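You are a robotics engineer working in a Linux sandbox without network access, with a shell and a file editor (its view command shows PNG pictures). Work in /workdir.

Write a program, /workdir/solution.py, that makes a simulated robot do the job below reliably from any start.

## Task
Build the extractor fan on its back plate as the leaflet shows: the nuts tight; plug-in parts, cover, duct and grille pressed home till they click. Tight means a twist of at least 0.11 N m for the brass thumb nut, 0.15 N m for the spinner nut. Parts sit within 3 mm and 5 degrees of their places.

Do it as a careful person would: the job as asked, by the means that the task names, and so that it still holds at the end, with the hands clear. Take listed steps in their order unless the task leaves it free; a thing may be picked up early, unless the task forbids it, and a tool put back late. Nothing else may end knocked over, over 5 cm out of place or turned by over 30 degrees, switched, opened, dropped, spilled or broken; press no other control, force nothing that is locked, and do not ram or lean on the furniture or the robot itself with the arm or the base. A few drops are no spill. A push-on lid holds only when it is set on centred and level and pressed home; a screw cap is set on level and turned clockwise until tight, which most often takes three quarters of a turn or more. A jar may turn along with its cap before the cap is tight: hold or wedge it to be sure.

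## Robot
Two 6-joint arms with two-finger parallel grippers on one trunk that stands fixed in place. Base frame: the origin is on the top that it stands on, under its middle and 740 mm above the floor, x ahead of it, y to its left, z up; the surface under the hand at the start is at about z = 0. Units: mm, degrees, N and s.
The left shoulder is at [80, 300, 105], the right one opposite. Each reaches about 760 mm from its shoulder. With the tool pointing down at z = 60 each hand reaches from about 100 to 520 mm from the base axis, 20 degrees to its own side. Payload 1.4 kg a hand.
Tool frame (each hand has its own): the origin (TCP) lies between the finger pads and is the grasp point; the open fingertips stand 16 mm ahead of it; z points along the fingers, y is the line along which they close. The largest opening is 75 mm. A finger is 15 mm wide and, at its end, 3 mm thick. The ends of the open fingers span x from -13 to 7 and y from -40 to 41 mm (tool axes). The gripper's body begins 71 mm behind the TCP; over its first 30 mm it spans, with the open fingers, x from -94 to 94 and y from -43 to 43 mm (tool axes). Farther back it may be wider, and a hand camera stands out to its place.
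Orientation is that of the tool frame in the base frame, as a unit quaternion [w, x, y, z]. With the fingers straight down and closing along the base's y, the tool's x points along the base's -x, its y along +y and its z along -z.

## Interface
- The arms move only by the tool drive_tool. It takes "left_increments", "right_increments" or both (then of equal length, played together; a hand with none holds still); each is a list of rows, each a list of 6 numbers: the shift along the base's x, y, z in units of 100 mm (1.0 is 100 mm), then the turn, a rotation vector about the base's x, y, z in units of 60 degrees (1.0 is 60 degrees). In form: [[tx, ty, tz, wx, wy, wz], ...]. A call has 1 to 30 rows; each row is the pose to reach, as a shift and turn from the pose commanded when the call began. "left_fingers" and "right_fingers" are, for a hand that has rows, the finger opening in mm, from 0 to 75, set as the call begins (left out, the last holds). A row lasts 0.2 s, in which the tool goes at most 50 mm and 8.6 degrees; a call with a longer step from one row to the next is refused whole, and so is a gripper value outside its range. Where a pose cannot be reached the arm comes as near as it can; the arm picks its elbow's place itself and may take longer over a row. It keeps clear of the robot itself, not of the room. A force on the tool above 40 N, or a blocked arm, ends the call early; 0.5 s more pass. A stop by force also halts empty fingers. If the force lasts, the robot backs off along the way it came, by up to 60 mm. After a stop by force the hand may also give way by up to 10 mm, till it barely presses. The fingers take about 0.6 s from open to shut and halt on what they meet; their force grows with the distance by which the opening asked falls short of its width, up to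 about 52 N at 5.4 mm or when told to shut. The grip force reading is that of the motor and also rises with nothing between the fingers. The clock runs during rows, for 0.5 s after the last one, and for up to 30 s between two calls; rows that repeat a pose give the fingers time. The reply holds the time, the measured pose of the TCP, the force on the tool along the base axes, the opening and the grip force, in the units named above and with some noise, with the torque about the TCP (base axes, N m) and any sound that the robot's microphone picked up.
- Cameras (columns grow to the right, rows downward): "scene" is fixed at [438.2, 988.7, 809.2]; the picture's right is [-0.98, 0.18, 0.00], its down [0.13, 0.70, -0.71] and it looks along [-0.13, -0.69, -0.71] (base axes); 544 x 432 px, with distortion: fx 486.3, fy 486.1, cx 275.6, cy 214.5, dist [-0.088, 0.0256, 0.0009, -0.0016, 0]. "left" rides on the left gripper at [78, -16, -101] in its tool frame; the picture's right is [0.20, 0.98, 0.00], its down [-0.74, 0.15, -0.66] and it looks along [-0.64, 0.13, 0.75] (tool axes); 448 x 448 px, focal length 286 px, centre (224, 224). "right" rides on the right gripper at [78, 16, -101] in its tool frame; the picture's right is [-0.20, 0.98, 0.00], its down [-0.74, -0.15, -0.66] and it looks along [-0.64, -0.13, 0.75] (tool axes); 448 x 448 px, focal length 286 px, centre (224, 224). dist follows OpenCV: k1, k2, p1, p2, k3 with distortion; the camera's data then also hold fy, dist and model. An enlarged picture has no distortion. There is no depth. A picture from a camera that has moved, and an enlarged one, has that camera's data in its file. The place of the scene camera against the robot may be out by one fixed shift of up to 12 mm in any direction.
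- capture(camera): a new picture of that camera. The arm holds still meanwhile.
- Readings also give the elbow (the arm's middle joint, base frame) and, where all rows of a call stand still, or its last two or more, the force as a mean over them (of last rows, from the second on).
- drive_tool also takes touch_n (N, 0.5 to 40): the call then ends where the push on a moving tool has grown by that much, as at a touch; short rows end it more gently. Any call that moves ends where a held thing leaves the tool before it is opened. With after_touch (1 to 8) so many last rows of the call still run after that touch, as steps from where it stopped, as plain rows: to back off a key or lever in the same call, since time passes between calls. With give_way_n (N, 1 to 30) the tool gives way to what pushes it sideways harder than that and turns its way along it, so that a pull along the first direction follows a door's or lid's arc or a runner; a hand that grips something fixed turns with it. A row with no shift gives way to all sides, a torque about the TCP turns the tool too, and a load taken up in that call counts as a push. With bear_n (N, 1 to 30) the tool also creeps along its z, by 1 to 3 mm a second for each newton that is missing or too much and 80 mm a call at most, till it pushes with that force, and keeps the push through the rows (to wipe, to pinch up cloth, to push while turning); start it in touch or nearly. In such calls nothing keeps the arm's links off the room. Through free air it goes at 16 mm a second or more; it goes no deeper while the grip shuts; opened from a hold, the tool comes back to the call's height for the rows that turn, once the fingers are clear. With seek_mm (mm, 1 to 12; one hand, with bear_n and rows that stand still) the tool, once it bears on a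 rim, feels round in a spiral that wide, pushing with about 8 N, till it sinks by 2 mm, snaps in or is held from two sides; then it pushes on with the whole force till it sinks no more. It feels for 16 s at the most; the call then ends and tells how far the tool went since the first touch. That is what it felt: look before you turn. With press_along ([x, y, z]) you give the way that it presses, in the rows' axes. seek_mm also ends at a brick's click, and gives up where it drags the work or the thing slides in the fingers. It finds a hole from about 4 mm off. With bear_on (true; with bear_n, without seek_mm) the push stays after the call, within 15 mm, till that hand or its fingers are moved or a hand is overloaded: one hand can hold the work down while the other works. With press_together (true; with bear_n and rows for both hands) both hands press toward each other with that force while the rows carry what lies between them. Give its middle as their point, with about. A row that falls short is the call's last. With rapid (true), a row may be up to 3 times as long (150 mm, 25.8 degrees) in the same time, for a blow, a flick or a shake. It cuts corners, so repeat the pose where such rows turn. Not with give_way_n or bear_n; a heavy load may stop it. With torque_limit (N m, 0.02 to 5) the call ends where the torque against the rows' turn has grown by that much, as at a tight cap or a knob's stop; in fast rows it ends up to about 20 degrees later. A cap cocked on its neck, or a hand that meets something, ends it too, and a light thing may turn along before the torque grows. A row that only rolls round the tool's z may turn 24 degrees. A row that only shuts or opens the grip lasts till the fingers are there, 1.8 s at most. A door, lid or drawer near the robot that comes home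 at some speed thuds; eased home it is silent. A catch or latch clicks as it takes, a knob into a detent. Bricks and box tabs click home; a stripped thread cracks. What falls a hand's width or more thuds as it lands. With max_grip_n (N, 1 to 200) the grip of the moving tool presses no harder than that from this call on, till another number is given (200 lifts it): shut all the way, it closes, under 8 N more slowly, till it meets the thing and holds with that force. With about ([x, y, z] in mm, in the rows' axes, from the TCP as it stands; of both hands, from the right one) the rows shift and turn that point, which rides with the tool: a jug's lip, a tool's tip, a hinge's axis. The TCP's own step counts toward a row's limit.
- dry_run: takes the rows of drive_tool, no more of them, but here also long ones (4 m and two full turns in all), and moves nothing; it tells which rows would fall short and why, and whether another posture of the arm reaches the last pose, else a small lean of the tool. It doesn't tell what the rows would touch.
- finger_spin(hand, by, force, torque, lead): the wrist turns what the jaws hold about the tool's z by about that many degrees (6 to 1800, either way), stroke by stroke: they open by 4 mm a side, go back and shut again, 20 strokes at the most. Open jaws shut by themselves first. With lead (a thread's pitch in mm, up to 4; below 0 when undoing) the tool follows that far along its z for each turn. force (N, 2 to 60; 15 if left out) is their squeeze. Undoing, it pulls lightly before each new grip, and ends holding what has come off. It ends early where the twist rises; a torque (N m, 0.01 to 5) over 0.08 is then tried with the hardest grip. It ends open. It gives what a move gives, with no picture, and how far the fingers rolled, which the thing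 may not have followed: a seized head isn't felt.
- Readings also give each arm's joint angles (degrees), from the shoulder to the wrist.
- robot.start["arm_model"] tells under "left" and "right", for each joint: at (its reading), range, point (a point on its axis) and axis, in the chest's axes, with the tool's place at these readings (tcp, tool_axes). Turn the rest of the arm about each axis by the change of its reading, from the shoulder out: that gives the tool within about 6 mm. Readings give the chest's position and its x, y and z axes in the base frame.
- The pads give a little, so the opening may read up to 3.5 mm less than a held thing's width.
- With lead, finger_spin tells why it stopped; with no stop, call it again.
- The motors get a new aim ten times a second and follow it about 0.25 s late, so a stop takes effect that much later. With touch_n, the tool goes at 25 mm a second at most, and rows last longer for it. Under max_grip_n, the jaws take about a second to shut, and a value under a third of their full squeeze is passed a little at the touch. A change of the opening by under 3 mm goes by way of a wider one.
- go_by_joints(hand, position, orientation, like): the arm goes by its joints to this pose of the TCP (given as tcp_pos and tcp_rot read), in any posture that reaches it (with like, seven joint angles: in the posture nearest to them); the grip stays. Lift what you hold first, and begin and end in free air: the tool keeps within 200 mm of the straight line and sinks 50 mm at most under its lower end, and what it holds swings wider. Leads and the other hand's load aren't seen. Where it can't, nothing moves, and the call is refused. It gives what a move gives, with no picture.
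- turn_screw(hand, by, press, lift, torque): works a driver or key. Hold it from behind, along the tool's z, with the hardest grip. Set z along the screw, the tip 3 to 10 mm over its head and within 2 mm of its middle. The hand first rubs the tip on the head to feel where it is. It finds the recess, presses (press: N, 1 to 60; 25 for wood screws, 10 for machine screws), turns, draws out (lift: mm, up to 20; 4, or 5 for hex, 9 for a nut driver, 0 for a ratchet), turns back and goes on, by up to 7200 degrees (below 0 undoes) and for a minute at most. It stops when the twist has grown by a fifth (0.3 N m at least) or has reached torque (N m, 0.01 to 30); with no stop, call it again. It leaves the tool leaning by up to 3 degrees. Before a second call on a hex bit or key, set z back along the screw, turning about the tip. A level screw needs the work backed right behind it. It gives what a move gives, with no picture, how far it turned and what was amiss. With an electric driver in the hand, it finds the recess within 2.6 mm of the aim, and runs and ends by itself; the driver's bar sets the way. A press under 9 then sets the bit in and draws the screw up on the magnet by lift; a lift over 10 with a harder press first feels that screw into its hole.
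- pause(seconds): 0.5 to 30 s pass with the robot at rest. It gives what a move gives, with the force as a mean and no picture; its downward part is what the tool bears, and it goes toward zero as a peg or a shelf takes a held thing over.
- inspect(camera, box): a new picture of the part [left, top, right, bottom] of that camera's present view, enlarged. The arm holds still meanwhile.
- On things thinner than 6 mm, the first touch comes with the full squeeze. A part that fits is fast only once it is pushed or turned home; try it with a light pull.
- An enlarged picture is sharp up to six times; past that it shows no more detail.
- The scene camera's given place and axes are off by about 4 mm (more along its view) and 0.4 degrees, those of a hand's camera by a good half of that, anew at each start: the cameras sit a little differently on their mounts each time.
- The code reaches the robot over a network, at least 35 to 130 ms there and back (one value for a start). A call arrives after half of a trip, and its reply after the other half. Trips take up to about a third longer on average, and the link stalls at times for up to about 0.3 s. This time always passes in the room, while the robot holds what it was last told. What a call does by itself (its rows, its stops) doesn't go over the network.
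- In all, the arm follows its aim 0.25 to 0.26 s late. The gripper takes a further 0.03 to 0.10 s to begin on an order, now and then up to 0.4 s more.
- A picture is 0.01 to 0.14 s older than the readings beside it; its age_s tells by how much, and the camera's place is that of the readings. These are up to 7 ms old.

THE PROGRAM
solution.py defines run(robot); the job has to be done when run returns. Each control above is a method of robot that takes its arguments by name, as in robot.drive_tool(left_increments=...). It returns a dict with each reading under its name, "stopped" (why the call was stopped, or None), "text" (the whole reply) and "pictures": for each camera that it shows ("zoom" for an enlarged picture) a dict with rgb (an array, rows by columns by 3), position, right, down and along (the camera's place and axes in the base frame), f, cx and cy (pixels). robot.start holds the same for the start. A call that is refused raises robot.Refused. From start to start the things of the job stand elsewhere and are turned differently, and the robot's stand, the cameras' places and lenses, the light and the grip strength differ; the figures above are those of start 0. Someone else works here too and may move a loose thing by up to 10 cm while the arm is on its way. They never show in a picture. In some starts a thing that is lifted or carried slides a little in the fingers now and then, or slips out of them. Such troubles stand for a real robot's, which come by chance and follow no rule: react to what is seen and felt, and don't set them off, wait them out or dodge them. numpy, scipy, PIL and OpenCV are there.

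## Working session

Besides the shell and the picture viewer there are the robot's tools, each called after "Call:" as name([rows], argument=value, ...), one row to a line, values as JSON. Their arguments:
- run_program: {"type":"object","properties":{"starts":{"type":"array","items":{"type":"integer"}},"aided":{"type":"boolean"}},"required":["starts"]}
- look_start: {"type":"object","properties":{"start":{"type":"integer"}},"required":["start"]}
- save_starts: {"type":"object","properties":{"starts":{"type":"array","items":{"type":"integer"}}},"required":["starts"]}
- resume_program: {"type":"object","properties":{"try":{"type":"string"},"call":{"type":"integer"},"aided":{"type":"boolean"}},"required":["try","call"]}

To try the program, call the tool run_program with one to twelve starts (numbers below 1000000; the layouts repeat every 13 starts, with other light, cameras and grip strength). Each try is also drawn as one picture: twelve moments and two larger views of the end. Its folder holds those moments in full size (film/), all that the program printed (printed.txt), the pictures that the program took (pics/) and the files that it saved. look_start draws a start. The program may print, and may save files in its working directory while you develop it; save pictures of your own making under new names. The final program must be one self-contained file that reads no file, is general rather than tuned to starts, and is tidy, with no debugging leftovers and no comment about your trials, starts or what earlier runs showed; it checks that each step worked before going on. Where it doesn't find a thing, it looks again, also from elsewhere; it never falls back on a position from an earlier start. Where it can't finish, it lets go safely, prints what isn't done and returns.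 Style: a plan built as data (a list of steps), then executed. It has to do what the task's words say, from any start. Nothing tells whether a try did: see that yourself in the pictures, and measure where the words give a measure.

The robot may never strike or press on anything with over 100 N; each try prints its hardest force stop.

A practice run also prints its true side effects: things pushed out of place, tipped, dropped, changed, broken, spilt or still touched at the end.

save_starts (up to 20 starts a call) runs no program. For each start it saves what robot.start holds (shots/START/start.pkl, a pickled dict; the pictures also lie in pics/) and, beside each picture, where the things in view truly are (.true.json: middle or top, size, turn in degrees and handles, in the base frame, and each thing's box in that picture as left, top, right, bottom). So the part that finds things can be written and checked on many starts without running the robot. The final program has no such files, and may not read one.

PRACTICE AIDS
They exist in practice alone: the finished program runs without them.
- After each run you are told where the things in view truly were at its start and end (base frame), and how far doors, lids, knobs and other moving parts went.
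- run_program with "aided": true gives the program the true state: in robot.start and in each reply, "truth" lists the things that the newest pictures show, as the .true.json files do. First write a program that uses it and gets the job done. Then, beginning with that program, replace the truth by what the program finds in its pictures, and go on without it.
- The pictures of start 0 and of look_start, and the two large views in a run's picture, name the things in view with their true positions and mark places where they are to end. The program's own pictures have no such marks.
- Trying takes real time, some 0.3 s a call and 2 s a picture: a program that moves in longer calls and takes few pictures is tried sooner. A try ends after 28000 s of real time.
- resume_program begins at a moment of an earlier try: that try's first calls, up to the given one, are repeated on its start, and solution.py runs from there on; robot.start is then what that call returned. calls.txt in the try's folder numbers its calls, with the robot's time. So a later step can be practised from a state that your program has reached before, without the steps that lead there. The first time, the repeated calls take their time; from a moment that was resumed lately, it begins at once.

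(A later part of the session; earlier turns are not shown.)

```bash
cd /workdir && cat src/a_geometry.py src/b_solids.py src/c_models.py
```

```text
"""Builds the extractor fan on its back plate, in the order of the leaflet.

Everything is found with the hand cameras, by fitting solid models to the edges in their pictures.
The back plate serves as the gauge that shows where the hands truly are.
Lengths are in mm, joint angles in degrees; a pose is a 4 x 4 matrix.
"""
from collections import deque
from dataclasses import dataclass, replace
from functools import cached_property, lru_cache
from itertools import islice, product

import cv2
import numpy as np
from scipy.spatial import ConvexHull
from scipy.spatial.transform import Rotation

# ---------------------------------------------------------------------------------------------- geometry

X, Y, Z = np.eye(3)
DOWN = np.diag([-1.0, 1.0, -1.0])


def norm(v):
    return np.linalg.norm(v, axis=-1)


def unit(v):
    return v / np.maximum(norm(v), 1e-12)[..., None]


def turn(degrees):
    """The rotation matrix of a rotation vector given in degrees."""
    return cv2.Rodrigues(np.radians(np.asarray(degrees, float)))[0]


def turn_of(R):
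    """The rotation vector, in degrees, of a rotation matrix or a pose."""
    return np.degrees(Rotation.from_matrix(R[..., :3, :3]).as_rotvec())


def pose(p=(0, 0, 0), R=None):
    T = np.eye(4)
    T[:3, 3] = p
    if R is not None:
        T[:3, :3] = R
    return T


def standing(x, y, yaw=0.0, z=0.0):
    return pose((x, y, z), turn(Z * yaw))


def inverse(T):
    return pose(-T[:3, 3] @ T[:3, :3], T[:3, :3].T)


def carry(T, points):
    return np.asarray(points, float) @ T[:3, :3].T + T[:3, 3]


def twist(step):
    """The pose of a shift and a rotation vector."""
    return pose(step[:3], turn(step[3:]))


def twist_of(T):
    return np.r_[T[:3, 3], turn_of(T)]


def shifted(T, by):
    return pose(T[:3, 3] + by, T[:3, :3])


def gap(A, B):
    """The shift and the turn, in base axes, that lead from pose A to pose B."""
    return np.r_[B[:3, 3] - A[:3, 3], turn_of(B[:3, :3] @ A[:3, :3].T)]


def between(A, B, share):
    step = gap(A, B) * share
    return pose(A[:3, 3] + step[:3], turn(step[3:]) @ A[:3, :3])


def yaw_of(T):
    return np.degrees(np.arctan2(T[1, 0] - T[0, 1], T[0, 0] + T[1, 1]))


def tilt_of(T):
    return np.degrees(np.arccos(np.clip(T[2, 2], -1, 1)))


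def wrap(angle, period=360.0):
    return (angle + period / 2) % period - period / 2


def heading(degrees):
    a = np.radians(degrees)
    return np.stack([np.cos(a), np.sin(a), np.zeros_like(a)], -1)


def adjust(misses, state, rounds=4):
    """The state at which the misses, given in standard deviations, are least; large ones count for less."""
    for round_number in range(rounds):
        miss = misses(state)
        J = np.stack([(misses(state + 1e-3 * d) - miss) / 1e-3 for d in np.eye(len(state))], 1)
        step, trust = np.zeros(len(state)), np.ones(len(miss))
        for _ in range(6 if round_number else 1):
            step = -np.linalg.solve(J.T @ (J * trust[:, None]) + 1e-6 * np.eye(len(state)), J.T @ (trust * miss))
            trust = 1 / (1 + ((miss + J @ step) / 4) ** 2)
        state = state + step
    return state


# ---------------------------------------------------------------------------------------------- solids

def tone(rgb):
    """Colours on a log scale, where light, exposure and colour cast drop out of differences."""
    return np.log(np.asarray(rgb, np.float32) + 8.0)


class Solid:
    """A piece of a model: `edges` holds points on its edges, their directions and the two faces' normals."""

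    def __init__(self, colour, side, bevel, edges, corners, traced):
        self.tones = np.array([tone(colour), tone(np.multiply(colour, 0.72) if side is None else side)])
        self.bevel, self.edges, self.corners, self.traced = bevel, edges, corners, traced

    def outline(self, eye):
        return self.edges


class Hull(Solid):
    """The convex hull of some points."""

    def __init__(self, points, colour, side=None, bevel=0.0, step=2.5, traced=True):
        points = np.asarray(points, float)
        hull = ConvexHull(points)
        _, first = np.unique(hull.equations.round(6) + 0.0, axis=0, return_index=True)
        self.planes = hull.equations[first]
        found = {}
        for i, triangle in enumerate(hull.simplices):
            for k, j in enumerate(hull.neighbors[i]):
                normals = hull.equations[[i, j], :3]
                if normals[0] @ normals[1] < 0.999:
                    found[tuple(sorted(np.delete(triangle, k)))] = normals
        rows = []
        for (i, j), normals in sorted(found.items()):
            a, b = points[i], points[j]
            n = int((norm(b - a) - 2 * bevel) / step + 0.37)
            rows += [[a + (b - a) * (k + 1) / (n + 1), unit(b - a), *normals] for k in range(n)]
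        super().__init__(colour, side, bevel, np.array(rows).reshape(-1, 4, 3), points, traced)

    def hit(self, eye, rays):
        """How far along each ray the solid begins, and the upward part of its normal there."""
        slope = rays @ self.planes[:, :3].T
        t = -(self.planes[:, :3] @ eye + self.planes[:, 3]) / np.where(abs(slope) < 1e-9, 1e-9, slope)
        entries = np.where(slope <= -1e-9, t, -np.inf)
        face = entries.argmax(1)
        near, far = entries.max(1), np.where(slope > -1e-9, t, np.inf).min(1)
        return np.where((near < far) & (near > 0), near, np.inf), self.planes[face, :3]

    def distance(self, points):
        return (points @ self.planes[:, :3].T + self.planes[:, 3]).max(-1)


class Round(Solid):
    """An upright cylinder or cone, with a bore if given."""

    def __init__(self, radius, z0, z1, colour, side=None, at=(0, 0), top_radius=None, bore=0.0, bevel=0.0,
                 step=1.5, traced=True):
        self.at, self.z0, self.z1, self.bore, self.step = np.array([*at, 0.0]), z0, z1, bore, step
        self.radius = radius
        self.flare = 0.0 if top_radius is None else (top_radius - radius) / (z1 - z0)
        out = heading(np.linspace(0, 360, int(np.clip(6.3 * radius / step, 16, 90)), endpoint=False))
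        wall = unit(out - self.flare * Z)
        rims = [(self.radius_at(z0), z0, -Z, wall), (self.radius_at(z1), z1, Z, wall)]
        if bore:
            rims += [(bore, z0, -Z, -out), (bore, z1, Z, -out)]
        edges = np.concatenate([np.stack([self.at + r * out + z * Z, np.cross(Z, out), 0 * out + face, other], 1)
                                for r, z, face, other in rims])
        super().__init__(colour, side, bevel, edges, edges[::2, 0], traced)

    def radius_at(self, z):
        return self.radius + self.flare * (z - self.z0)

    def outline(self, eye):
        """The rims, and the two lines along which the wall turns away from the eye."""
        to_eye = eye - self.at
        share = self.radius_at(eye[2]) / max(norm(to_eye[:2]), 1e-6)
        count = int((self.z1 - self.z0 - 2 * self.bevel) / self.step)
        if abs(share) >= 1 or count < 1:
            return self.edges
        z = np.linspace(self.z0, self.z1, count + 2)[1:-1, None]
        rows = [self.edges]
        for sign in (-1, 1):
            out = heading(np.degrees(np.arctan2(to_eye[1], to_eye[0]) + sign * np.arccos(share)))
            wall, along = unit(out - self.flare * Z), unit(Z + self.flare * out)
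            lean = 0.02 * np.cross(wall, along)
            rows.append(np.stack(np.broadcast_arrays(self.at + self.radius_at(z) * out + z * Z, along,
                                                     wall + lean, wall - lean), 1))
        return np.concatenate(rows)

    def hit(self, eye, rays):
        o = eye - self.at
        dz = np.where(abs(rays[:, 2]) < 1e-9, 1e-9, rays[:, 2])
        ends = np.sort(np.array([self.z0 - o[2], self.z1 - o[2]])[:, None] / dz, 0)

        def inside(radius, flare):
            a = rays[:, 0] ** 2 + rays[:, 1] ** 2 - (flare * dz) ** 2
            a = np.where(abs(a) < 1e-12, 1e-12, a)
            b = rays[:, :2] @ o[:2] - radius * flare * dz
            square = b * b - a * (o[:2] @ o[:2] - radius ** 2)
            root = np.sqrt(np.maximum(square, 0)) / abs(a)
            low, high = -b / a - root, -b / a + root
            widening = flare * dz > 0
            return (np.where(a > 0, np.where(square > 0, low, np.inf), np.where(widening, high, -np.inf)),
                    np.where(a > 0, high, np.where(widening, np.inf, low)))

        low, high = inside(self.radius_at(o[2]), self.flare)
        near, far = np.maximum(low, ends[0]), np.minimum(high, ends[1])
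        normal = np.where((ends[0] >= low)[:, None], -np.sign(dz)[:, None] * Z, unit(X - self.flare * Z))
        if self.bore:
            low, high = inside(self.bore, 0.0)
            hollow = (low < near) & (near < high)
            near, normal = np.where(hollow, high, near), np.where(hollow[:, None], X, normal)
        return np.where((near < far) & (near > 0), near, np.inf), normal

    def distance(self, points):
        r, z = norm(points[..., :2] - self.at[:2]), points[..., 2]
        outside = np.maximum((r - self.radius_at(z)) / np.hypot(1, self.flare), self.bore - r if self.bore else -r - 99)
        return np.maximum(outside, np.maximum(self.z0 - z, z - self.z1))


def block(xs, ys, zs, colour, place=np.eye(4), **options):
    return Hull(carry(place, [(x, y, z) for x in xs for y in ys for z in zs]), colour, **options)


class Model:
    """Some solids. The edges of the first few, as many as `fine` tells, are sampled closely."""

    def __init__(self, solids, fine=0):
        self.solids, self.fine = solids, fine
        self.corners = np.concatenate([s.corners for s in solids])
        self.low, self.high = self.corners.min(0), self.corners.max(0)
        self.middle = (self.low + self.high) / 2
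        self.reach = norm(self.corners - self.middle).max()

    def distance(self, points):
        return np.min([s.distance(points) for s in self.solids], 0)

    @cached_property
    def cloud(self):
        """Points all over the surface."""
        spacing = np.clip(self.reach / 7, 3, 10)
        grid = np.stack(np.meshgrid(*[np.linspace(a + 0.01, b - 0.01, int((b - a) / spacing) + 2)
                                      for a, b in zip(self.low, self.high)]), -1).reshape(-1, 3)
        depth = -self.distance(grid)
        points = np.concatenate([s.corners for s in self.solids] + [s.edges[:, 0] for s in self.solids]
                                + [grid[(depth > 0) & (depth < spacing / 2)]])
        sparse = points[np.unique(np.round(points / spacing * 1.5), axis=0, return_index=True)[1]]
        return np.concatenate([sparse] + [s.edges[::2, 0] for s in self.solids[:self.fine]])


@dataclass(eq=False)
class Body:
    """A model at a pose. An unsure one only hides things: the edges next to it are not used."""
    model: Model
    T: np.ndarray
    unsure: bool = False

    def moved(self, by):
        return Body(self.model, by @ self.T, self.unsure)

    @property
    def middle(self):
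        return carry(self.T, self.model.middle)


def cast(bodies, eye, rays):
    """For each ray the distance, the tone and the number of the first solid that it meets (-1: the table)."""
    depth = np.where(rays[:, 2] < -1e-6, -eye[2] / np.minimum(rays[:, 2], -1e-6), 1e5) + 0.5
    tones = np.tile(tone(TABLE), (len(rays), 1))
    which = np.full(len(rays), -1)
    first = 0
    for body in bodies:
        to_middle = body.middle - eye
        near = np.flatnonzero(to_middle @ to_middle - (rays @ to_middle) ** 2 < (body.model.reach + 1) ** 2)
        if len(near):
            R = body.T[:3, :3]
            own_eye, own_rays = (eye - body.T[:3, 3]) @ R, rays[near] @ R
            for k, solid in enumerate(body.model.solids):
                t, normal = solid.hit(own_eye, own_rays)
                met = t < depth[near]
                at = near[met]
                depth[at], which[at] = t[met], first + k
                tones[at] = np.nan if body.unsure else solid.tones[(abs(normal[met, 2]) < 0.5).astype(int)]
        first += len(body.model.solids)
    return depth, tones, which


# ---------------------------------------------------------------------------------------------- models

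TABLE, WHITE, WOOD, VENT = (58, 82, 68), (170, 168, 158), (135, 95, 55), (98, 98, 96)
RED, YELLOW, BLACK, BLUE = (135, 38, 35), (160, 118, 28), (30, 30, 30), (40, 70, 115)
BRASS, OLIVE, COPPER = (150, 115, 45), (66, 64, 24), (75, 42, 18)
STEEL, IRON, GREY = (92, 92, 90), (58, 58, 56), (115, 115, 112)

# The plate's frame lies on the table under the middle of the duct ring, with x toward the sockets.
DECK = 18.0
STUD_ANGLES = (90.0, 210.0, 330.0)
STUDS = 44 * heading(np.array(STUD_ANGLES))
STUD_TOP, RING_TOP, SOCKET_TOP, SOCKET_X = DECK + 25, DECK + 6, DECK + 6.3, 96.0


def plate_model():
    solids = [block((-92, 142), (-88, 88), (0, 12), WOOD, bevel=2, step=5),
              block((-73, 123), (-73, 73), (12, DECK), WHITE, bevel=2, step=5),
              Round(58.9, DECK, RING_TOP - 0.3, WHITE, bore=55.1, bevel=0.4),
              Round(12.3, DECK, SOCKET_TOP - 0.3, YELLOW, at=(SOCKET_X, 40), bore=9.45, bevel=0.3, step=2)]
    for k, half in zip(range(-2, 3), (16.0, 44.35, 53.0, 44.35, 16.0)):
        solids.append(block((-half, half), 21.04 * k + np.array([-9.3, 9.3]), (DECK - 1, DECK + 0.1), VENT,
                            side=VENT, step=3))
    solids += [Round(3, DECK, STUD_TOP, STEEL, at=stud[:2], bevel=1.5) for stud in STUDS]
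    for sign in (-1, 1):
        for y, a, b, colour in ((0, 14.5, 8.5, RED), (-40, 10.5, 9.5, BLACK)):
            for xs, ys in (((sign * a, sign * (a + 2.75)), (-b - 2.75, b + 2.75)),
                           ((-a, a), (sign * b, sign * (b + 2.75)))):
                solids.append(block(xs, ys, (DECK, SOCKET_TOP), colour, standing(SOCKET_X, y), bevel=0.5, step=2))
        solids.append(block((SOCKET_X - 18.5, SOCKET_X + 18.5), (sign * 56.5, sign * 59.5), (DECK, DECK + 4.6), WHITE,
                            bevel=0.5))
        solids += [block((x - 10, x + 10), (sign * 69, sign * 85.2), (12, DECK + 1.8), STEEL, bevel=0.8) for x in (-58, 55)]
    return Model(solids)


def motor_model():
    solids = [Round(21, 0, 15.3, STEEL, (60, 66, 60), bevel=0.5), Round(21.2, 15.3, 24.5, COPPER, COPPER),
              Round(21, 24.5, 30.8, IRON, (80, 80, 76), bevel=1.8), Round(8.8, 30.8, 35, IRON, IRON, bevel=0.5),
              Round(3.9, 35, 78, IRON, (80, 84, 78), bevel=1.2)]
    for angle, stud in zip(STUD_ANGLES, STUDS):
        solids += [Round(8.9, 8, 11, STEEL, at=stud[:2], bore=3.9, bevel=0.3, step=1),
                   block((15, 39), (-7.1, 7.1), (8, 11), STEEL, standing(0, 0, angle), bevel=0.5)]
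    return Model(solids)


def impeller_model():
    blades = [block((15, 53), (-12.8, 12.8), (-0.9, 0.9), BLUE, standing(0, 0, angle, 9.4) @ pose(R=turn(32 * X)),
                    side=BLUE, bevel=0.5) for angle in range(0, 360, 60)]
    return Model([Round(19.3, 0, 30, BLUE, bore=4.1, bevel=1)] + blades)


def grille_model():
    rings = [Round(25 + 8.54 * k, 7.8, 10.3, WHITE, bore=22.1 + 8.54 * k, step=4) for k in range(4)]
    return Model([Round(58.5, 0, 7.8, WHITE, bore=54.65, bevel=0.3), Round(62.5, 7.8, 10.3, WHITE, bore=54.65, bevel=0.3),
                  Round(17.3, 7.8, 24, WHITE, bevel=1)] + rings)


MODELS = {
    "grommet": Model([Round(8, 0, 10, BLACK, (20, 20, 20), bevel=0.6, step=1)]),
    "motor": motor_model(),
    "thumb nut": Model([Round(6.2, 0, 7, BRASS, OLIVE, bevel=0.4, step=1),
                        Round(8.45, 7, 22, BRASS, OLIVE, bore=3.2, bevel=0.5, step=1)]),
    "damp sensor": Model([block((-10, 10), (-9, 9), (0, 26), BLACK, bevel=1.3, step=1.3)]),
    "timer": Model([block((-14, 14), (-8, 8), (0, 30), RED, bevel=1, step=1.3)]),
    "capacitor": Model([Round(9, 0, 32, YELLOW, bevel=1.4, step=1), Round(7.45, 31, 32.1, VENT, VENT, step=1)]),
    "cover": Model([block((-22, 22), (-63, 63), (0, 42), WHITE, bevel=2.3)]),
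    "impeller": impeller_model(),
    "spinner nut": Model([Round(13, 0, 13, GREY, (70, 72, 70), bevel=0.5, step=1),
                          Round(13, 13, 20, GREY, GREY, top_radius=8, bevel=0.5, step=1)]),
    "duct": Model([Round(62.5, 0, 92, WHITE, bore=59.35, bevel=0.5)]),
    "grille": grille_model(),
}
PLATE = plate_model()
LEAFLET = Model([Hull([(x, y + back, z) for x in (-210, 210) for y, z in ((-96.5, 0), (55, 265)) for back in (0, 4)],
                      WHITE, WHITE, step=6), block((-210, 210), (-94, 96.5), (0, 3), WHITE, step=6)])
MAST = Model([Round(48, 0, 40, GREY), Round(36, 40, 110, BLACK),
              Hull([(x + dx, dy, z) for x, z in ((0, 100), (-110, 480)) for dx in (-26, 26) for dy in (-26, 26)], BLACK)])
ARM_FOOT = Model([block((-40, 40), (-102, 102), (0, 6), BLACK), Round(44, 6, 70, BLACK), Round(55, 70, 140, BLACK)])

# Sections through a finger, in the tool's frame: z, the x of its back, and its thickness.
FINGER = ((16, -5.5, 2.0), (0, -19.5, 4.8), (-12, -28, 7), (-48, -54, 22))
TIP = FINGER[0][0]


def finger_solids(opening):
    return [Hull([(x, sign * (opening / 2 + y), z) for z, back, thick in pair
                  for x in (back, 7) for y in (0, thick)], BLACK, BLACK, bevel=0.5, step=1.5)
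            for pair in zip(FINGER, FINGER[1:]) for sign in (-1, 1)]


@lru_cache(None)
def hand_model(opening):
    wide = opening / 2 + 25
    return Model(finger_solids(opening)
                 + [block((-60, 7), (sign * opening / 2, sign * wide), (-62, -48), BLACK, traced=False) for sign in (-1, 1)]
                 + [block((-94, -5), (-max(wide, 43), max(wide, 43)), (-101, -52), BLACK, traced=False)], fine=4)
```

```bash
cd /workdir && cat src/e_arm.py src/f_gauge.py src/g_room.py
```

```text
# ---------------------------------------------------------------------------------------------- arms

LIMITS = np.array([[-148, 173], [-88, 118], [20, 175], [-88, 88], [2, 178], [-118, 118]], float)
UPPER_ARM, FOREARM, FOREARM_ANGLE, WRIST_DROP = 264.0, np.hypot(245, 60), np.degrees(np.arctan2(245, 60)), 74.0
WRIST_TO_TCP = np.array([44.0, 0.0, 166.26])
PARKED = np.array([-10.0, -12, 105, 80, 90, 0])
WIDE_F, WIDE_SIZE = 286.0, 448
MOUNTS = {"left": twist([78.18, -16.14, -99.42, -34.37, -27.98, 74.69]),
          "right": twist([78.18, 16.12, -99.92, -29.53, -36.18, 96.82])}

# Friction leaves each joint this far short of its aim. A pulse, a one-row jerk of the aim, moves it by
# PULSE_GAIN times what the pulse has beyond PULSE_START (backward, forward).
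FRICTION = np.array([0.45, 1.1, 0.75, 0.7, 0.65, 0.5])
STIFFNESS = np.array([80, 80, 80, 10, 10, 10]) * 1000 * np.radians(1)  # N mm for a degree of lag
PULSE_START = np.array([[0.65, 0.65], [2.2, 2.0], [1.55, 1.07], [1.1, 1.1], [1.0, 1.0], [0.9, 0.9]])
PULSE_GAIN = np.array([0.3, 0.55, 0.55, 0.36, 0.38, 0.38])

# What readings leave out: the joints' offsets, the sag of joints 2 to 5 under weight, the shift and lean of the
# arm's foot, and a twist of the camera's mount.
FLAW_MEAN = np.r_[0, 0, 0, 0, 0, 0, 0.45, 1.0, 2.4, 4.5, 0, 0, 0, 0, -0.7, 0, 0, 0, 0, 0, 0]
FLAW_SPREAD = np.r_[0.4, 0.5, 0.7, 3, 1, 2, 0.15, 0.4, 1.2, 2, 15, 5, 3, 0.8, 0.8, 2, 2, 2, 0.15, 0.15, 0.15]


def upright(degrees):
    """The direction in the arm's plane, as (outward, upward), that leans by so much from the vertical."""
    a = np.radians(degrees)
    return np.array([np.sin(a), np.cos(a)])


def room_of(q):
    """How far each joint is from its limits; a nearly straight elbow has little reach to give."""
    return np.minimum((q - LIMITS[:, 0]) / (1, 1, 5, 1, 1, 1), LIMITS[:, 1] - q)


def legal(q):
    return np.clip(q, LIMITS[:, 0] + 0.3, LIMITS[:, 1] - 0.3)


class Chain:
    """The geometry of one arm with its flaws: where the hand truly is at given readings of the joints."""

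    def __init__(self, name, flaws=0 * FLAW_MEAN):
        self.name, self.flaws = name, flaws
        self.side = 1 if name == "left" else -1
        self.foot = twist(np.r_[flaws[10:15], 0] + (60, 300 * self.side, 0, 0, 0, 0))
        self.base = self.foot[:3, 3]
        self.mount = MOUNTS[name] @ twist(flaws[15:])

    def bones(self, q):
        """Shoulder, elbow, wrist joint and wrist middle in the arm's plane, and the hand's turn against that plane."""
        pitch = q[1] + q[2] + q[3] - 180
        points = np.cumsum([(20, 105), UPPER_ARM * upright(q[1]), FOREARM * upright(q[1] + q[2] - 90 + FOREARM_ANGLE),
                            -WRIST_DROP * upright(pitch)], 0)
        return points, turn(Y * pitch) @ turn(X * self.side * (q[4] - 90)) @ turn(Z * self.side * q[5]) @ DOWN

    def slack(self, q):
        """By how much the joints truly stand beyond their readings."""
        points, R = self.bones(q)
        shoulder, elbow, joint, middle = points[:, 0]
        hand = middle + 60 * R[0, 2]
        loads = [0, elbow + 1.3 * joint + 0.9 * hand - 3.2 * shoulder, 1.3 * joint + 0.9 * hand - 2.2 * elbow,
                 0.9 * hand + 0.4 * middle - 1.3 * joint, -54 * self.side * R[1, 2], 0]
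        return self.flaws[:6] + np.r_[0, self.flaws[6:10], 0] * loads / 1000

    def skeleton(self, q):
        """The true points of the joints, and the true pose of the tool."""
        q = q + self.slack(q)
        points, R = self.bones(q)
        swing = self.foot[:3, :3] @ turn(-Z * self.side * q[0])
        points = self.base + points @ swing[:, ::2].T
        return points, pose(points[-1] + swing @ R @ WRIST_TO_TCP, swing @ R)

    def tool(self, q):
        return self.skeleton(q)[1]

    def camera(self, q):
        return self.tool(q) @ self.mount

    def jacobian(self, q, point=np.zeros(3)):
        """The shift and turn of a point of the tool for one degree of each joint."""
        here = self.tool(q) @ pose(point)
        return np.stack([gap(here, self.tool(q + 0.01 * d) @ pose(point)) * 100 for d in np.eye(6)], 1)

    def solve(self, T, margin=2.0):
        """The joint readings that bring the tool to T, or None if they would come within margin of a limit."""
        T = inverse(self.foot) @ T
        middle = T[:3, 3] - T[:3, :3] @ WRIST_TO_TCP
        azimuth = np.degrees(np.arctan2(middle[1], middle[0]))
        M = turn(-Z * azimuth) @ T[:3, :3] @ DOWN
        pitch, lean, roll = np.degrees([np.arctan2(M[0, 2], M[2, 2]), -np.arcsin(np.clip(M[1, 2], -1, 1)),
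                                        np.arctan2(M[1, 0], M[1, 1])])
        span = np.array([norm(middle[:2]) - 20, middle[2] - 105]) + WRIST_DROP * upright(pitch)
        length = norm(span)
        if not 40 < length < UPPER_ARM + FOREARM:
            return None
        direction = np.degrees(np.arctan2(*span))
        upper, fore = (np.degrees(np.arccos((length ** 2 + a * a - b * b) / (2 * a * length)))
                       for a, b in ((UPPER_ARM, FOREARM), (FOREARM, UPPER_ARM)))
        q2, q3 = direction - upper, upper + fore + 90 - FOREARM_ANGLE
        true = np.array([-self.side * azimuth, q2, q3, pitch + 180 - q2 - q3, 90 + self.side * lean, self.side * roll])
        q = true - self.slack(true - self.slack(true - self.flaws[:6]))
        return q if room_of(q).min() > margin else None


class Arm:
    """Moves one arm by joint angles, and makes up for the friction in its joints."""

    def __init__(self, robot, name):
        self.robot, self.name = robot, name
        self.ideal, self.chain = Chain(name), Chain(name, FLAW_MEAN)
        self.pulse_start = PULSE_START.copy()
        self.held = self.hold = None
        self.clicks = 0
        self.note(robot.start)
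        self.home = self.aim = self.sent = self.q
        self.aim_known = False

    def note(self, reply):
        """Takes in the readings; the finer reading of the tool's place sharpens those of the joints."""
        self.reply = reply
        q = np.delete(reply[f"{self.name}_joint angles"], 2)
        J = self.ideal.jacobian(q)[:3]
        miss = np.array(reply[f"{self.name}_tcp_pos"]) - self.ideal.tool(q)[:3, 3]
        self.q = q + J.T @ np.linalg.solve(J @ J.T + 4 * np.eye(3), miss)
        self.opening = reply[f"{self.name}_grip_width"]
        self.clicks += any(line.startswith("heard") and ("snap" in line or "click" in line) for line in reply["text"].splitlines())
        return reply

    @property
    def tool(self):
        return self.chain.tool(self.q)

    @property
    def camera(self):
        return self.chain.camera(self.q)

    def picture(self, box=None):
        if box is None:
            return View(self.robot.capture(camera=self.name)["pictures"][self.name])
        return View(self.robot.inspect(camera=self.name, box=box)["pictures"]["zoom"])

    def sag(self, q):
        """How far the weight of the held part bends the joints."""
        return self.strain(self.held.kind.weight * Z, self.held.body().middle, q) if self.held else 0

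    def drive(self, aims, fingers=None, **options):
        """Plays joint aims as rows, with more rows where a step is too long. Gives the reason of an early stop, or None."""
        corners, orders = [self.sent] + [legal(q + self.sag(q)) for q in aims], []
        for a, b in zip(corners, corners[1:]):
            step = gap(self.ideal.tool(a), self.ideal.tool(b)) / (3 if options.get("rapid") else 1)
            orders += list(np.linspace(a, b, int(max(norm(step[:3]) / 48, norm(step[3:]) / 8.3)) + 2)[1:])
        if fingers is not None:
            options[f"{self.name}_fingers"] = float(np.clip(fingers, 0, 75))
        for first in range(0, len(orders), 30):
            origin = self.ideal.tool(self.sent)
            rows = [gap(origin, self.ideal.tool(q)) / np.repeat([100, 60], 3) for q in orders[first:first + 30]]
            reply = self.note(self.robot.drive_tool(**{f"{self.name}_increments": np.round(rows, 6).tolist()}, **options))
            if reply["stopped"]:
                self.aim, self.sent, self.aim_known = self.q, self.q, False
                return reply["stopped"]
            self.sent = orders[first + len(rows) - 1]
        self.aim = aims[-1]
        return None

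    def anchor(self):
        """Makes the aim known again after a call that changed it by itself. The hand must be in free air."""
        if not self.aim_known:
            q = legal(self.q)
            T = self.ideal.tool(q)
            self.note(self.robot.go_by_joints(hand=self.name, position=T[:3, 3].tolist(), like=np.insert(q, 2, 0).tolist(),
                                              orientation=np.roll(Rotation.from_matrix(T[:3, :3]).as_quat(), 1).tolist()))
            self.aim, self.sent, self.aim_known = q, q, True

    def rows_along(self, path, speed, spin=5.0):
        """Aims that follow a path of joint angles, easing in and out, by at most speed mm and spin degrees a row."""
        path = np.array(path)
        poses = [self.ideal.tool(q) for q in path]
        steps = np.array([gap(A, B) for A, B in zip(poses, poses[1:])])
        effort = np.maximum(norm(steps[:, :3]) / speed, norm(steps[:, 3:]) / min(spin, speed / 3))
        effort = np.r_[0, np.cumsum(np.maximum(effort, abs(np.diff(path, axis=0)).max(1) / (spin + 2)) + 1e-9)]
        count = int(effort[-1] + 3.2)
        ramp = np.minimum(np.arange(count) + 0.7, count - np.arange(count) - 0.5).clip(0, 2.5)
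        times = np.r_[0, np.cumsum(ramp)] / ramp.sum() * effort[-1]
        aims = np.stack([np.interp(times, effort, joint) for joint in path.T], 1)
        lead = FRICTION * np.clip(np.diff(aims, axis=0) / 0.02, -1, 1)
        return list(aims[1:] + lead)

    def follow(self, path, speed=36.0, **options):
        rows = self.rows_along([self.q, *path], speed)
        return self.drive(rows + [rows[-1]] * 2 + [path[-1]], **options)

    def pulse(self, step):
        """Moves the joints by a small step, and learns how hard a pulse each one needs."""
        before, joints, way = self.q, np.arange(6), (step > 0).astype(int)
        size = self.pulse_start[joints, way] + np.minimum(abs(step) / PULSE_GAIN, 2.2)
        self.drive([before + np.sign(step) * size, before + np.clip(step, -0.8, 0.8)])
        short = (np.minimum(abs(step), 2.2 * PULSE_GAIN) - np.sign(step) * (self.q - before)) * (step != 0)
        self.pulse_start[joints, way] += 0.4 * np.clip(short / PULSE_GAIN, -0.6, 0.6)
        self.pulse_start = np.clip(self.pulse_start, 0.5 * PULSE_START, 1.5 * PULSE_START)

    def line(self, goal):
        """Joint angles along the straight way of the tool to a goal, or None if a part of it is out of reach."""
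        start = self.tool
        step = gap(start, goal)
        shares = np.linspace(0, 1, int(max(norm(step[:3]) / 6, norm(step[3:]) / 4)) + 2)[1:]
        path = [self.chain.solve(between(start, goal, share), -1.0) for share in shares]
        return None if any(q is None for q in path) else path

    def trim(self, goal, point, within, lean=0.6, turn_within=0.3, above=0.0):
        """Brings a point of the tool to where it is at the goal pose, by pulses.

        The shoulder joint, which moves the tool up and down, is left short so that the point stays about `above`
        mm higher. The wrist does the fine work. Gives the angle of the shoulder at which the goal is reached.
        """
        J = self.chain.jacobian(self.q, point)
        weights = np.array([20, 20, 20, 1, 1, 0.5 / turn_within])
        for _ in range(14):
            error = gap(self.tool @ pose(point), goal @ pose(point))
            for joints in ([1, 3, 4, 5], [0, 1, 3, 4, 5], [1, 2, 3, 4, 5], [0, 1, 2, 3, 4, 5]):
                step = np.zeros(6)
                step[joints] = np.linalg.lstsq(J[:, joints] * weights[:, None], error * weights, rcond=None)[0]
                if norm((error - J @ step)[3:5]) < lean and room_of(self.q + step).min() > 0.8:
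                    break
            shoulder = self.q[1] + step[1]
            step[1] += above / J[2, 1]
            sideways = norm(J[:2].T) * abs(step)
            needed = (sideways > 0.6 * within) | (abs(step) > [9, 9, 9, 9, 9, turn_within])
            needed[1] = abs(step[1] * J[2, 1]) > max(1.0, 0.45 * above)
            if not needed[[1, 5]].any() and norm(J[:2] @ (step * (np.arange(6) != 1))) < within or not needed.any():
                break
            self.pulse(step * needed)
        return shoulder

    def lower(self, shoulder):
        """Goes the last few mm by the shoulder joint alone, while friction holds the others where they are."""
        only = np.eye(6)[1]
        step = shoulder - self.q[1]
        if abs(step) > 1.0:
            lead = 0.55 * np.sign(step) * FRICTION[1]
            self.drive([self.q + only * (share * step + lead) for share in (0.4, 0.7, 0.9, 1, 1)] + [self.q + only * step])
        else:
            self.pulse(only * step)

    def strain(self, force, point, q=None):
        """How far beyond the joints their aims must lie for a point of the tool to push with a force."""
        return np.degrees(self.chain.jacobian(self.q if q is None else q, point)[:3].T @ force) / STIFFNESS

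    def push(self, goal, force, point, rows=8):
        """Goes for some joint angles while the push of a point of the tool grows to a force."""
        strain = self.strain(force, point)
        step = goal - self.q + strain + FRICTION * np.clip((goal - self.q + strain) / 0.3, -1, 1)
        shares = np.r_[np.linspace(0, 1, rows + 1)[1:], 1, 1]
        return self.drive([self.aim + share * (self.q + step - self.aim) for share in shares])

    def relax(self):
        """Takes the strain out of the joints."""
        self.drive([self.aim + share * (self.q - self.aim) for share in (0.3, 0.6, 0.85, 1)])

    def rest(self, seconds):
        self.note(self.robot.pause(seconds=seconds))

    def grip(self, opening, rows=3, **options):
        return self.drive([self.aim] * rows, fingers=opening, **options)


# ---------------------------------------------------------------------------------------------- calibration

@dataclass
class Sighting:
    """A camera's pose in the plate's frame, as fitted to a picture taken at the joint readings q."""
    arm: Arm
    q: np.ndarray
    camera: np.ndarray
    spread: np.ndarray
    match: float


def hand_body(camera, mount, opening):
    return Body(hand_model(round(opening)), camera @ inverse(mount), unsure=True)


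def plate_guesses(view, camera):
    """Poses of the plate that pairs of red and yellow patches suggest."""
    def middles(hue):
        outlines = [view.spot(camera, p, SOCKET_TOP - 2)[:, :2] for p in patches(view.hues[hue], 15)]
        return [np.array(cv2.minAreaRect(o.astype(np.float32))[0]) for o in outlines]

    guesses = []
    for red in middles("red"):
        for yellow in middles("yellow"):
            if 30 < norm(yellow - red) < 52:
                yaw = np.degrees(np.arctan2(*(yellow - red)[::-1])) - 90
                guesses.append(standing(*red, yaw) @ standing(-SOCKET_X, 0))
    return guesses


def acquire_plate(view, camera, mount, opening, expected=None):
    """The camera's pose in the plate's frame, found from a rough pose. Gives None if the plate is not seen."""
    plate, tries = [Body(PLATE, np.eye(4))], []
    for guess in plate_guesses(view, camera) + ([] if expected is None else [expected]):
        for yaw in (0, -4, 4, -8, 8):
            rough = standing(SOCKET_X, 0, yaw) @ standing(-SOCKET_X, 0) @ inverse(guess) @ camera
            edges = expected_edges(view, rough, plate, [hand_body(rough, mount, opening)])
            if len(edges.points) > 150:
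                shift, merit = best_shift(edges, rough, 12)
                tries.append((merit, rough @ pose(R=turn(np.degrees([shift[1], -shift[0], 0]) / view.f))))
    for _, rough in sorted(tries, key=lambda t: -t[0])[:3]:
        result = fit([view], rough, plate, [hand_body(rough, mount, opening)], np.eye(4), [20, 20, 20, 4, 4, 4],
                     [10, 7, 5, 3, 2, 1])
        if result.match > 0.7 and result.count > 150:
            return inverse(result.move) @ rough, result
    return None


class Gauge:
    """Finds the flaws of both arms, and the pose of the plate, from all sightings of the plate."""

    NOISE = np.array([0.4, 0.4, 0.25, 0.05, 0.05, 0.07])

    def __init__(self, arms):
        self.arms, self.sightings, self.plate = arms, [], None
        self.mounts = {arm: (FLAW_MEAN[15:], FLAW_SPREAD[15:]) for arm in arms}

    def misses(self, state):
        to_plate = inverse(standing(*state[:3]))
        chains = {arm: Chain(arm.name, flaws) for arm, flaws in zip(self.arms, state[3:].reshape(len(self.arms), -1))}
        misses = [(chain.flaws - np.r_[FLAW_MEAN[:15], self.mounts[arm][0]]) / np.r_[FLAW_SPREAD[:15], self.mounts[arm][1]]
                  for arm, chain in chains.items()]
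        misses += [(chain.tool(arm.home)[:3, 3] - arm.ideal.tool(arm.home)[:3, 3]) / 3 for arm, chain in chains.items()]
        misses += [twist_of(to_plate @ chains[s.arm].camera(s.q) @ inverse(s.camera)) / np.hypot(s.spread, self.NOISE)
                   for s in self.sightings]
        return np.concatenate(misses)

    def solve(self):
        if self.plate is None:
            first = self.sightings[0]
            self.plate = first.arm.chain.camera(first.q) @ inverse(first.camera)
        state = np.concatenate([self.plate[:2, 3], [yaw_of(self.plate)]] + [arm.chain.flaws for arm in self.arms])
        state = adjust(self.misses, state, 3)
        self.plate = standing(*state[:3])
        for arm, flaws in zip(self.arms, state[3:].reshape(len(self.arms), -1)):
            arm.chain = Chain(arm.name, flaws)
        return state


# ---------------------------------------------------------------------------------------------- free space

TRAVEL_HEIGHT, TRAVEL_MARGIN = 105.0, 25.0


def arm_balls(chain, q):
    """Balls (x, y, z, radius) that cover the arm behind the hand: the camera and wrist first, the upper arm last."""
    (shoulder, elbow, joint, middle), T = chain.skeleton(q)
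    aside = -16 * chain.side
    hand = carry(T, [(84, aside, -108), (50, aside, -118), (18, aside, -122), (-44, 0, -120)])
    links = [a + (b - a) * share for a, b in ((joint, elbow), (elbow, shoulder)) for share in (0, 0.2, 0.4, 0.6, 0.8)]
    return np.c_[np.vstack([hand, middle, links]), [22, 16, 16, 48, 42, 42, 36, 36, 36, 42, 50, 42, 38, 38, 42]]


def distance_to(bodies, points, radii=0.0, limit=40.0):
    """The least distance, up to limit, between some balls and some bodies."""
    radii = np.broadcast_to(radii, len(points))
    low, high = points.min(0) - radii.max(), points.max(0) + radii.max()
    for body in bodies:
        model, middle = body.model, body.middle
        if norm(middle - np.clip(middle, low, high)) < model.reach + limit:
            own = (points - body.T[:3, 3]) @ body.T[:3, :3]
            to_box = norm(own - np.clip(own, model.low, model.high))
            near = to_box - radii < limit
            if near.any():
                apart = model.distance(own[near])
                limit = min(limit, (np.where(to_box[near] > 0, np.maximum(apart, to_box[near]), apart) - radii[near]).min())
    return limit


@dataclass
class Space:
    """What one arm must keep clear of, with its fingers at some opening and a load (a body in the tool's frame)."""
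    arm: Arm
    bodies: list
    other_arm: np.ndarray
    opening: float
    load: Body = None

    def points(self, T):
        cloud = hand_model(round(self.opening)).cloud
        return carry(T, cloud if self.load is None else np.vstack([cloud, carry(self.load.T, self.load.model.cloud)]))

    def measure(self, q):
        """The clearance from all things, the height of the hand's or the load's lowest point, and the tool's place."""
        T, balls = self.arm.chain.tool(q), arm_balls(self.arm.chain, q)
        points = self.points(T)
        behind_fingers = np.flatnonzero(hand_model(round(self.opening)).cloud[:, 2] < -40)
        clear = min(distance_to(self.bodies, points), distance_to(self.bodies, balls[:10, :3], balls[:10, 3]),
                    (balls[:10, 2] - balls[:10, 3]).min() - 4, points[behind_fingers, 2].min() - 4)
        coarse = np.c_[points[::12], np.full(len(points[::12]), 8.0)]
        for one, other in ((np.vstack([coarse, balls]), self.other_arm), (np.vstack([coarse, balls[:4]]), balls[11:])):
            clear = min(clear, (norm(one[:, None, :3] - other[:, :3]) - one[:, 3:] - other[:, 3]).min())
        return clear, points[:, 2].min(), T[:3, 3]

    def free(self, q, margin=TRAVEL_MARGIN, height=TRAVEL_MARGIN):
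        if q is None:
            return False
        clear, low, _ = self.measure(q)
        return clear >= margin and low >= height

    def raised(self, q, height, reach=np.inf):
        """Joint angles that lift everything held to the height, drawn in to reach, with as little tilt as will do."""
        T = self.arm.chain.tool(q)
        out = (T[:3, 3] - T[:3, :3] @ WRIST_TO_TCP - self.arm.chain.base) * (1, 1, 0)
        T = shifted(T, -unit(out) * max(0, norm(out) - reach))
        for tilt in range(0, 61, 6):
            tilted = pose(T[:3, 3], turn(np.cross(unit(out), Z) * tilt) @ T[:3, :3])
            lifted = self.arm.chain.solve(shifted(tilted, Z * max(0, height - self.points(tilted)[:, 2].min())))
            if lifted is not None:
                return lifted
        return q

    def detours(self, start, goal):
        """Corners through which a path may run, the plainest first."""
        def drawn_back(q):
            further = self.arm.chain.solve(self.arm.chain.tool(q) @ pose(-45 * Z))
            return [q] if further is None else [q, further]

        yield []
        for height, reach in ((120, np.inf), (160, np.inf), (130, 330), (220, np.inf), (190, 270), (300, 330)):
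            for leave, come in product(drawn_back(start), drawn_back(goal)):
                first, last = self.raised(leave, height, reach), self.raised(come, height, reach)
                for middle in ([], [np.r_[first[:4], last[4:]]], [np.r_[last[:4], first[4:]]]):
                    yield [leave, first, *middle, last, come]
                yield [leave, self.raised(leave, 120), first, last, self.raised(come, 120), come]

    def route(self, start, goal):
        """A path of joint angles that runs high and clear of everything, with less margin if need be; or None."""
        ends, known = [self.measure(q) for q in (start, goal)], {}

        def leeway(q):
            """The share of the wanted clearance that a posture has; less is wanted near the two ends."""
            key = q.round(2).tobytes()
            if key not in known:
                clear, low, at = self.measure(q)
                wanted = min(TRAVEL_MARGIN, *(c - 3 + 0.12 * norm(at - p) for c, _, p in ends))
                high = min(TRAVEL_HEIGHT, *(h - 12 + 0.6 * norm((at - p)[:2]) for _, h, p in ends))
                known[key] = (low >= high) * (1.0 if clear >= wanted else clear / max(wanted, 3))
            return known[key]

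        for share in (1.0, 0.7, 0.45):
            for via in self.detours(start, goal):
                corners = [start, *via, goal]
                path = [q for a, b in zip(corners, corners[1:]) if a is not b
                        for q in np.linspace(a, b, int(abs(b - a).max() / 3) + 2)[1:]]
                if all(leeway(q) >= share for q in path[::4] + path):
                    return path or [goal]
        return None
```

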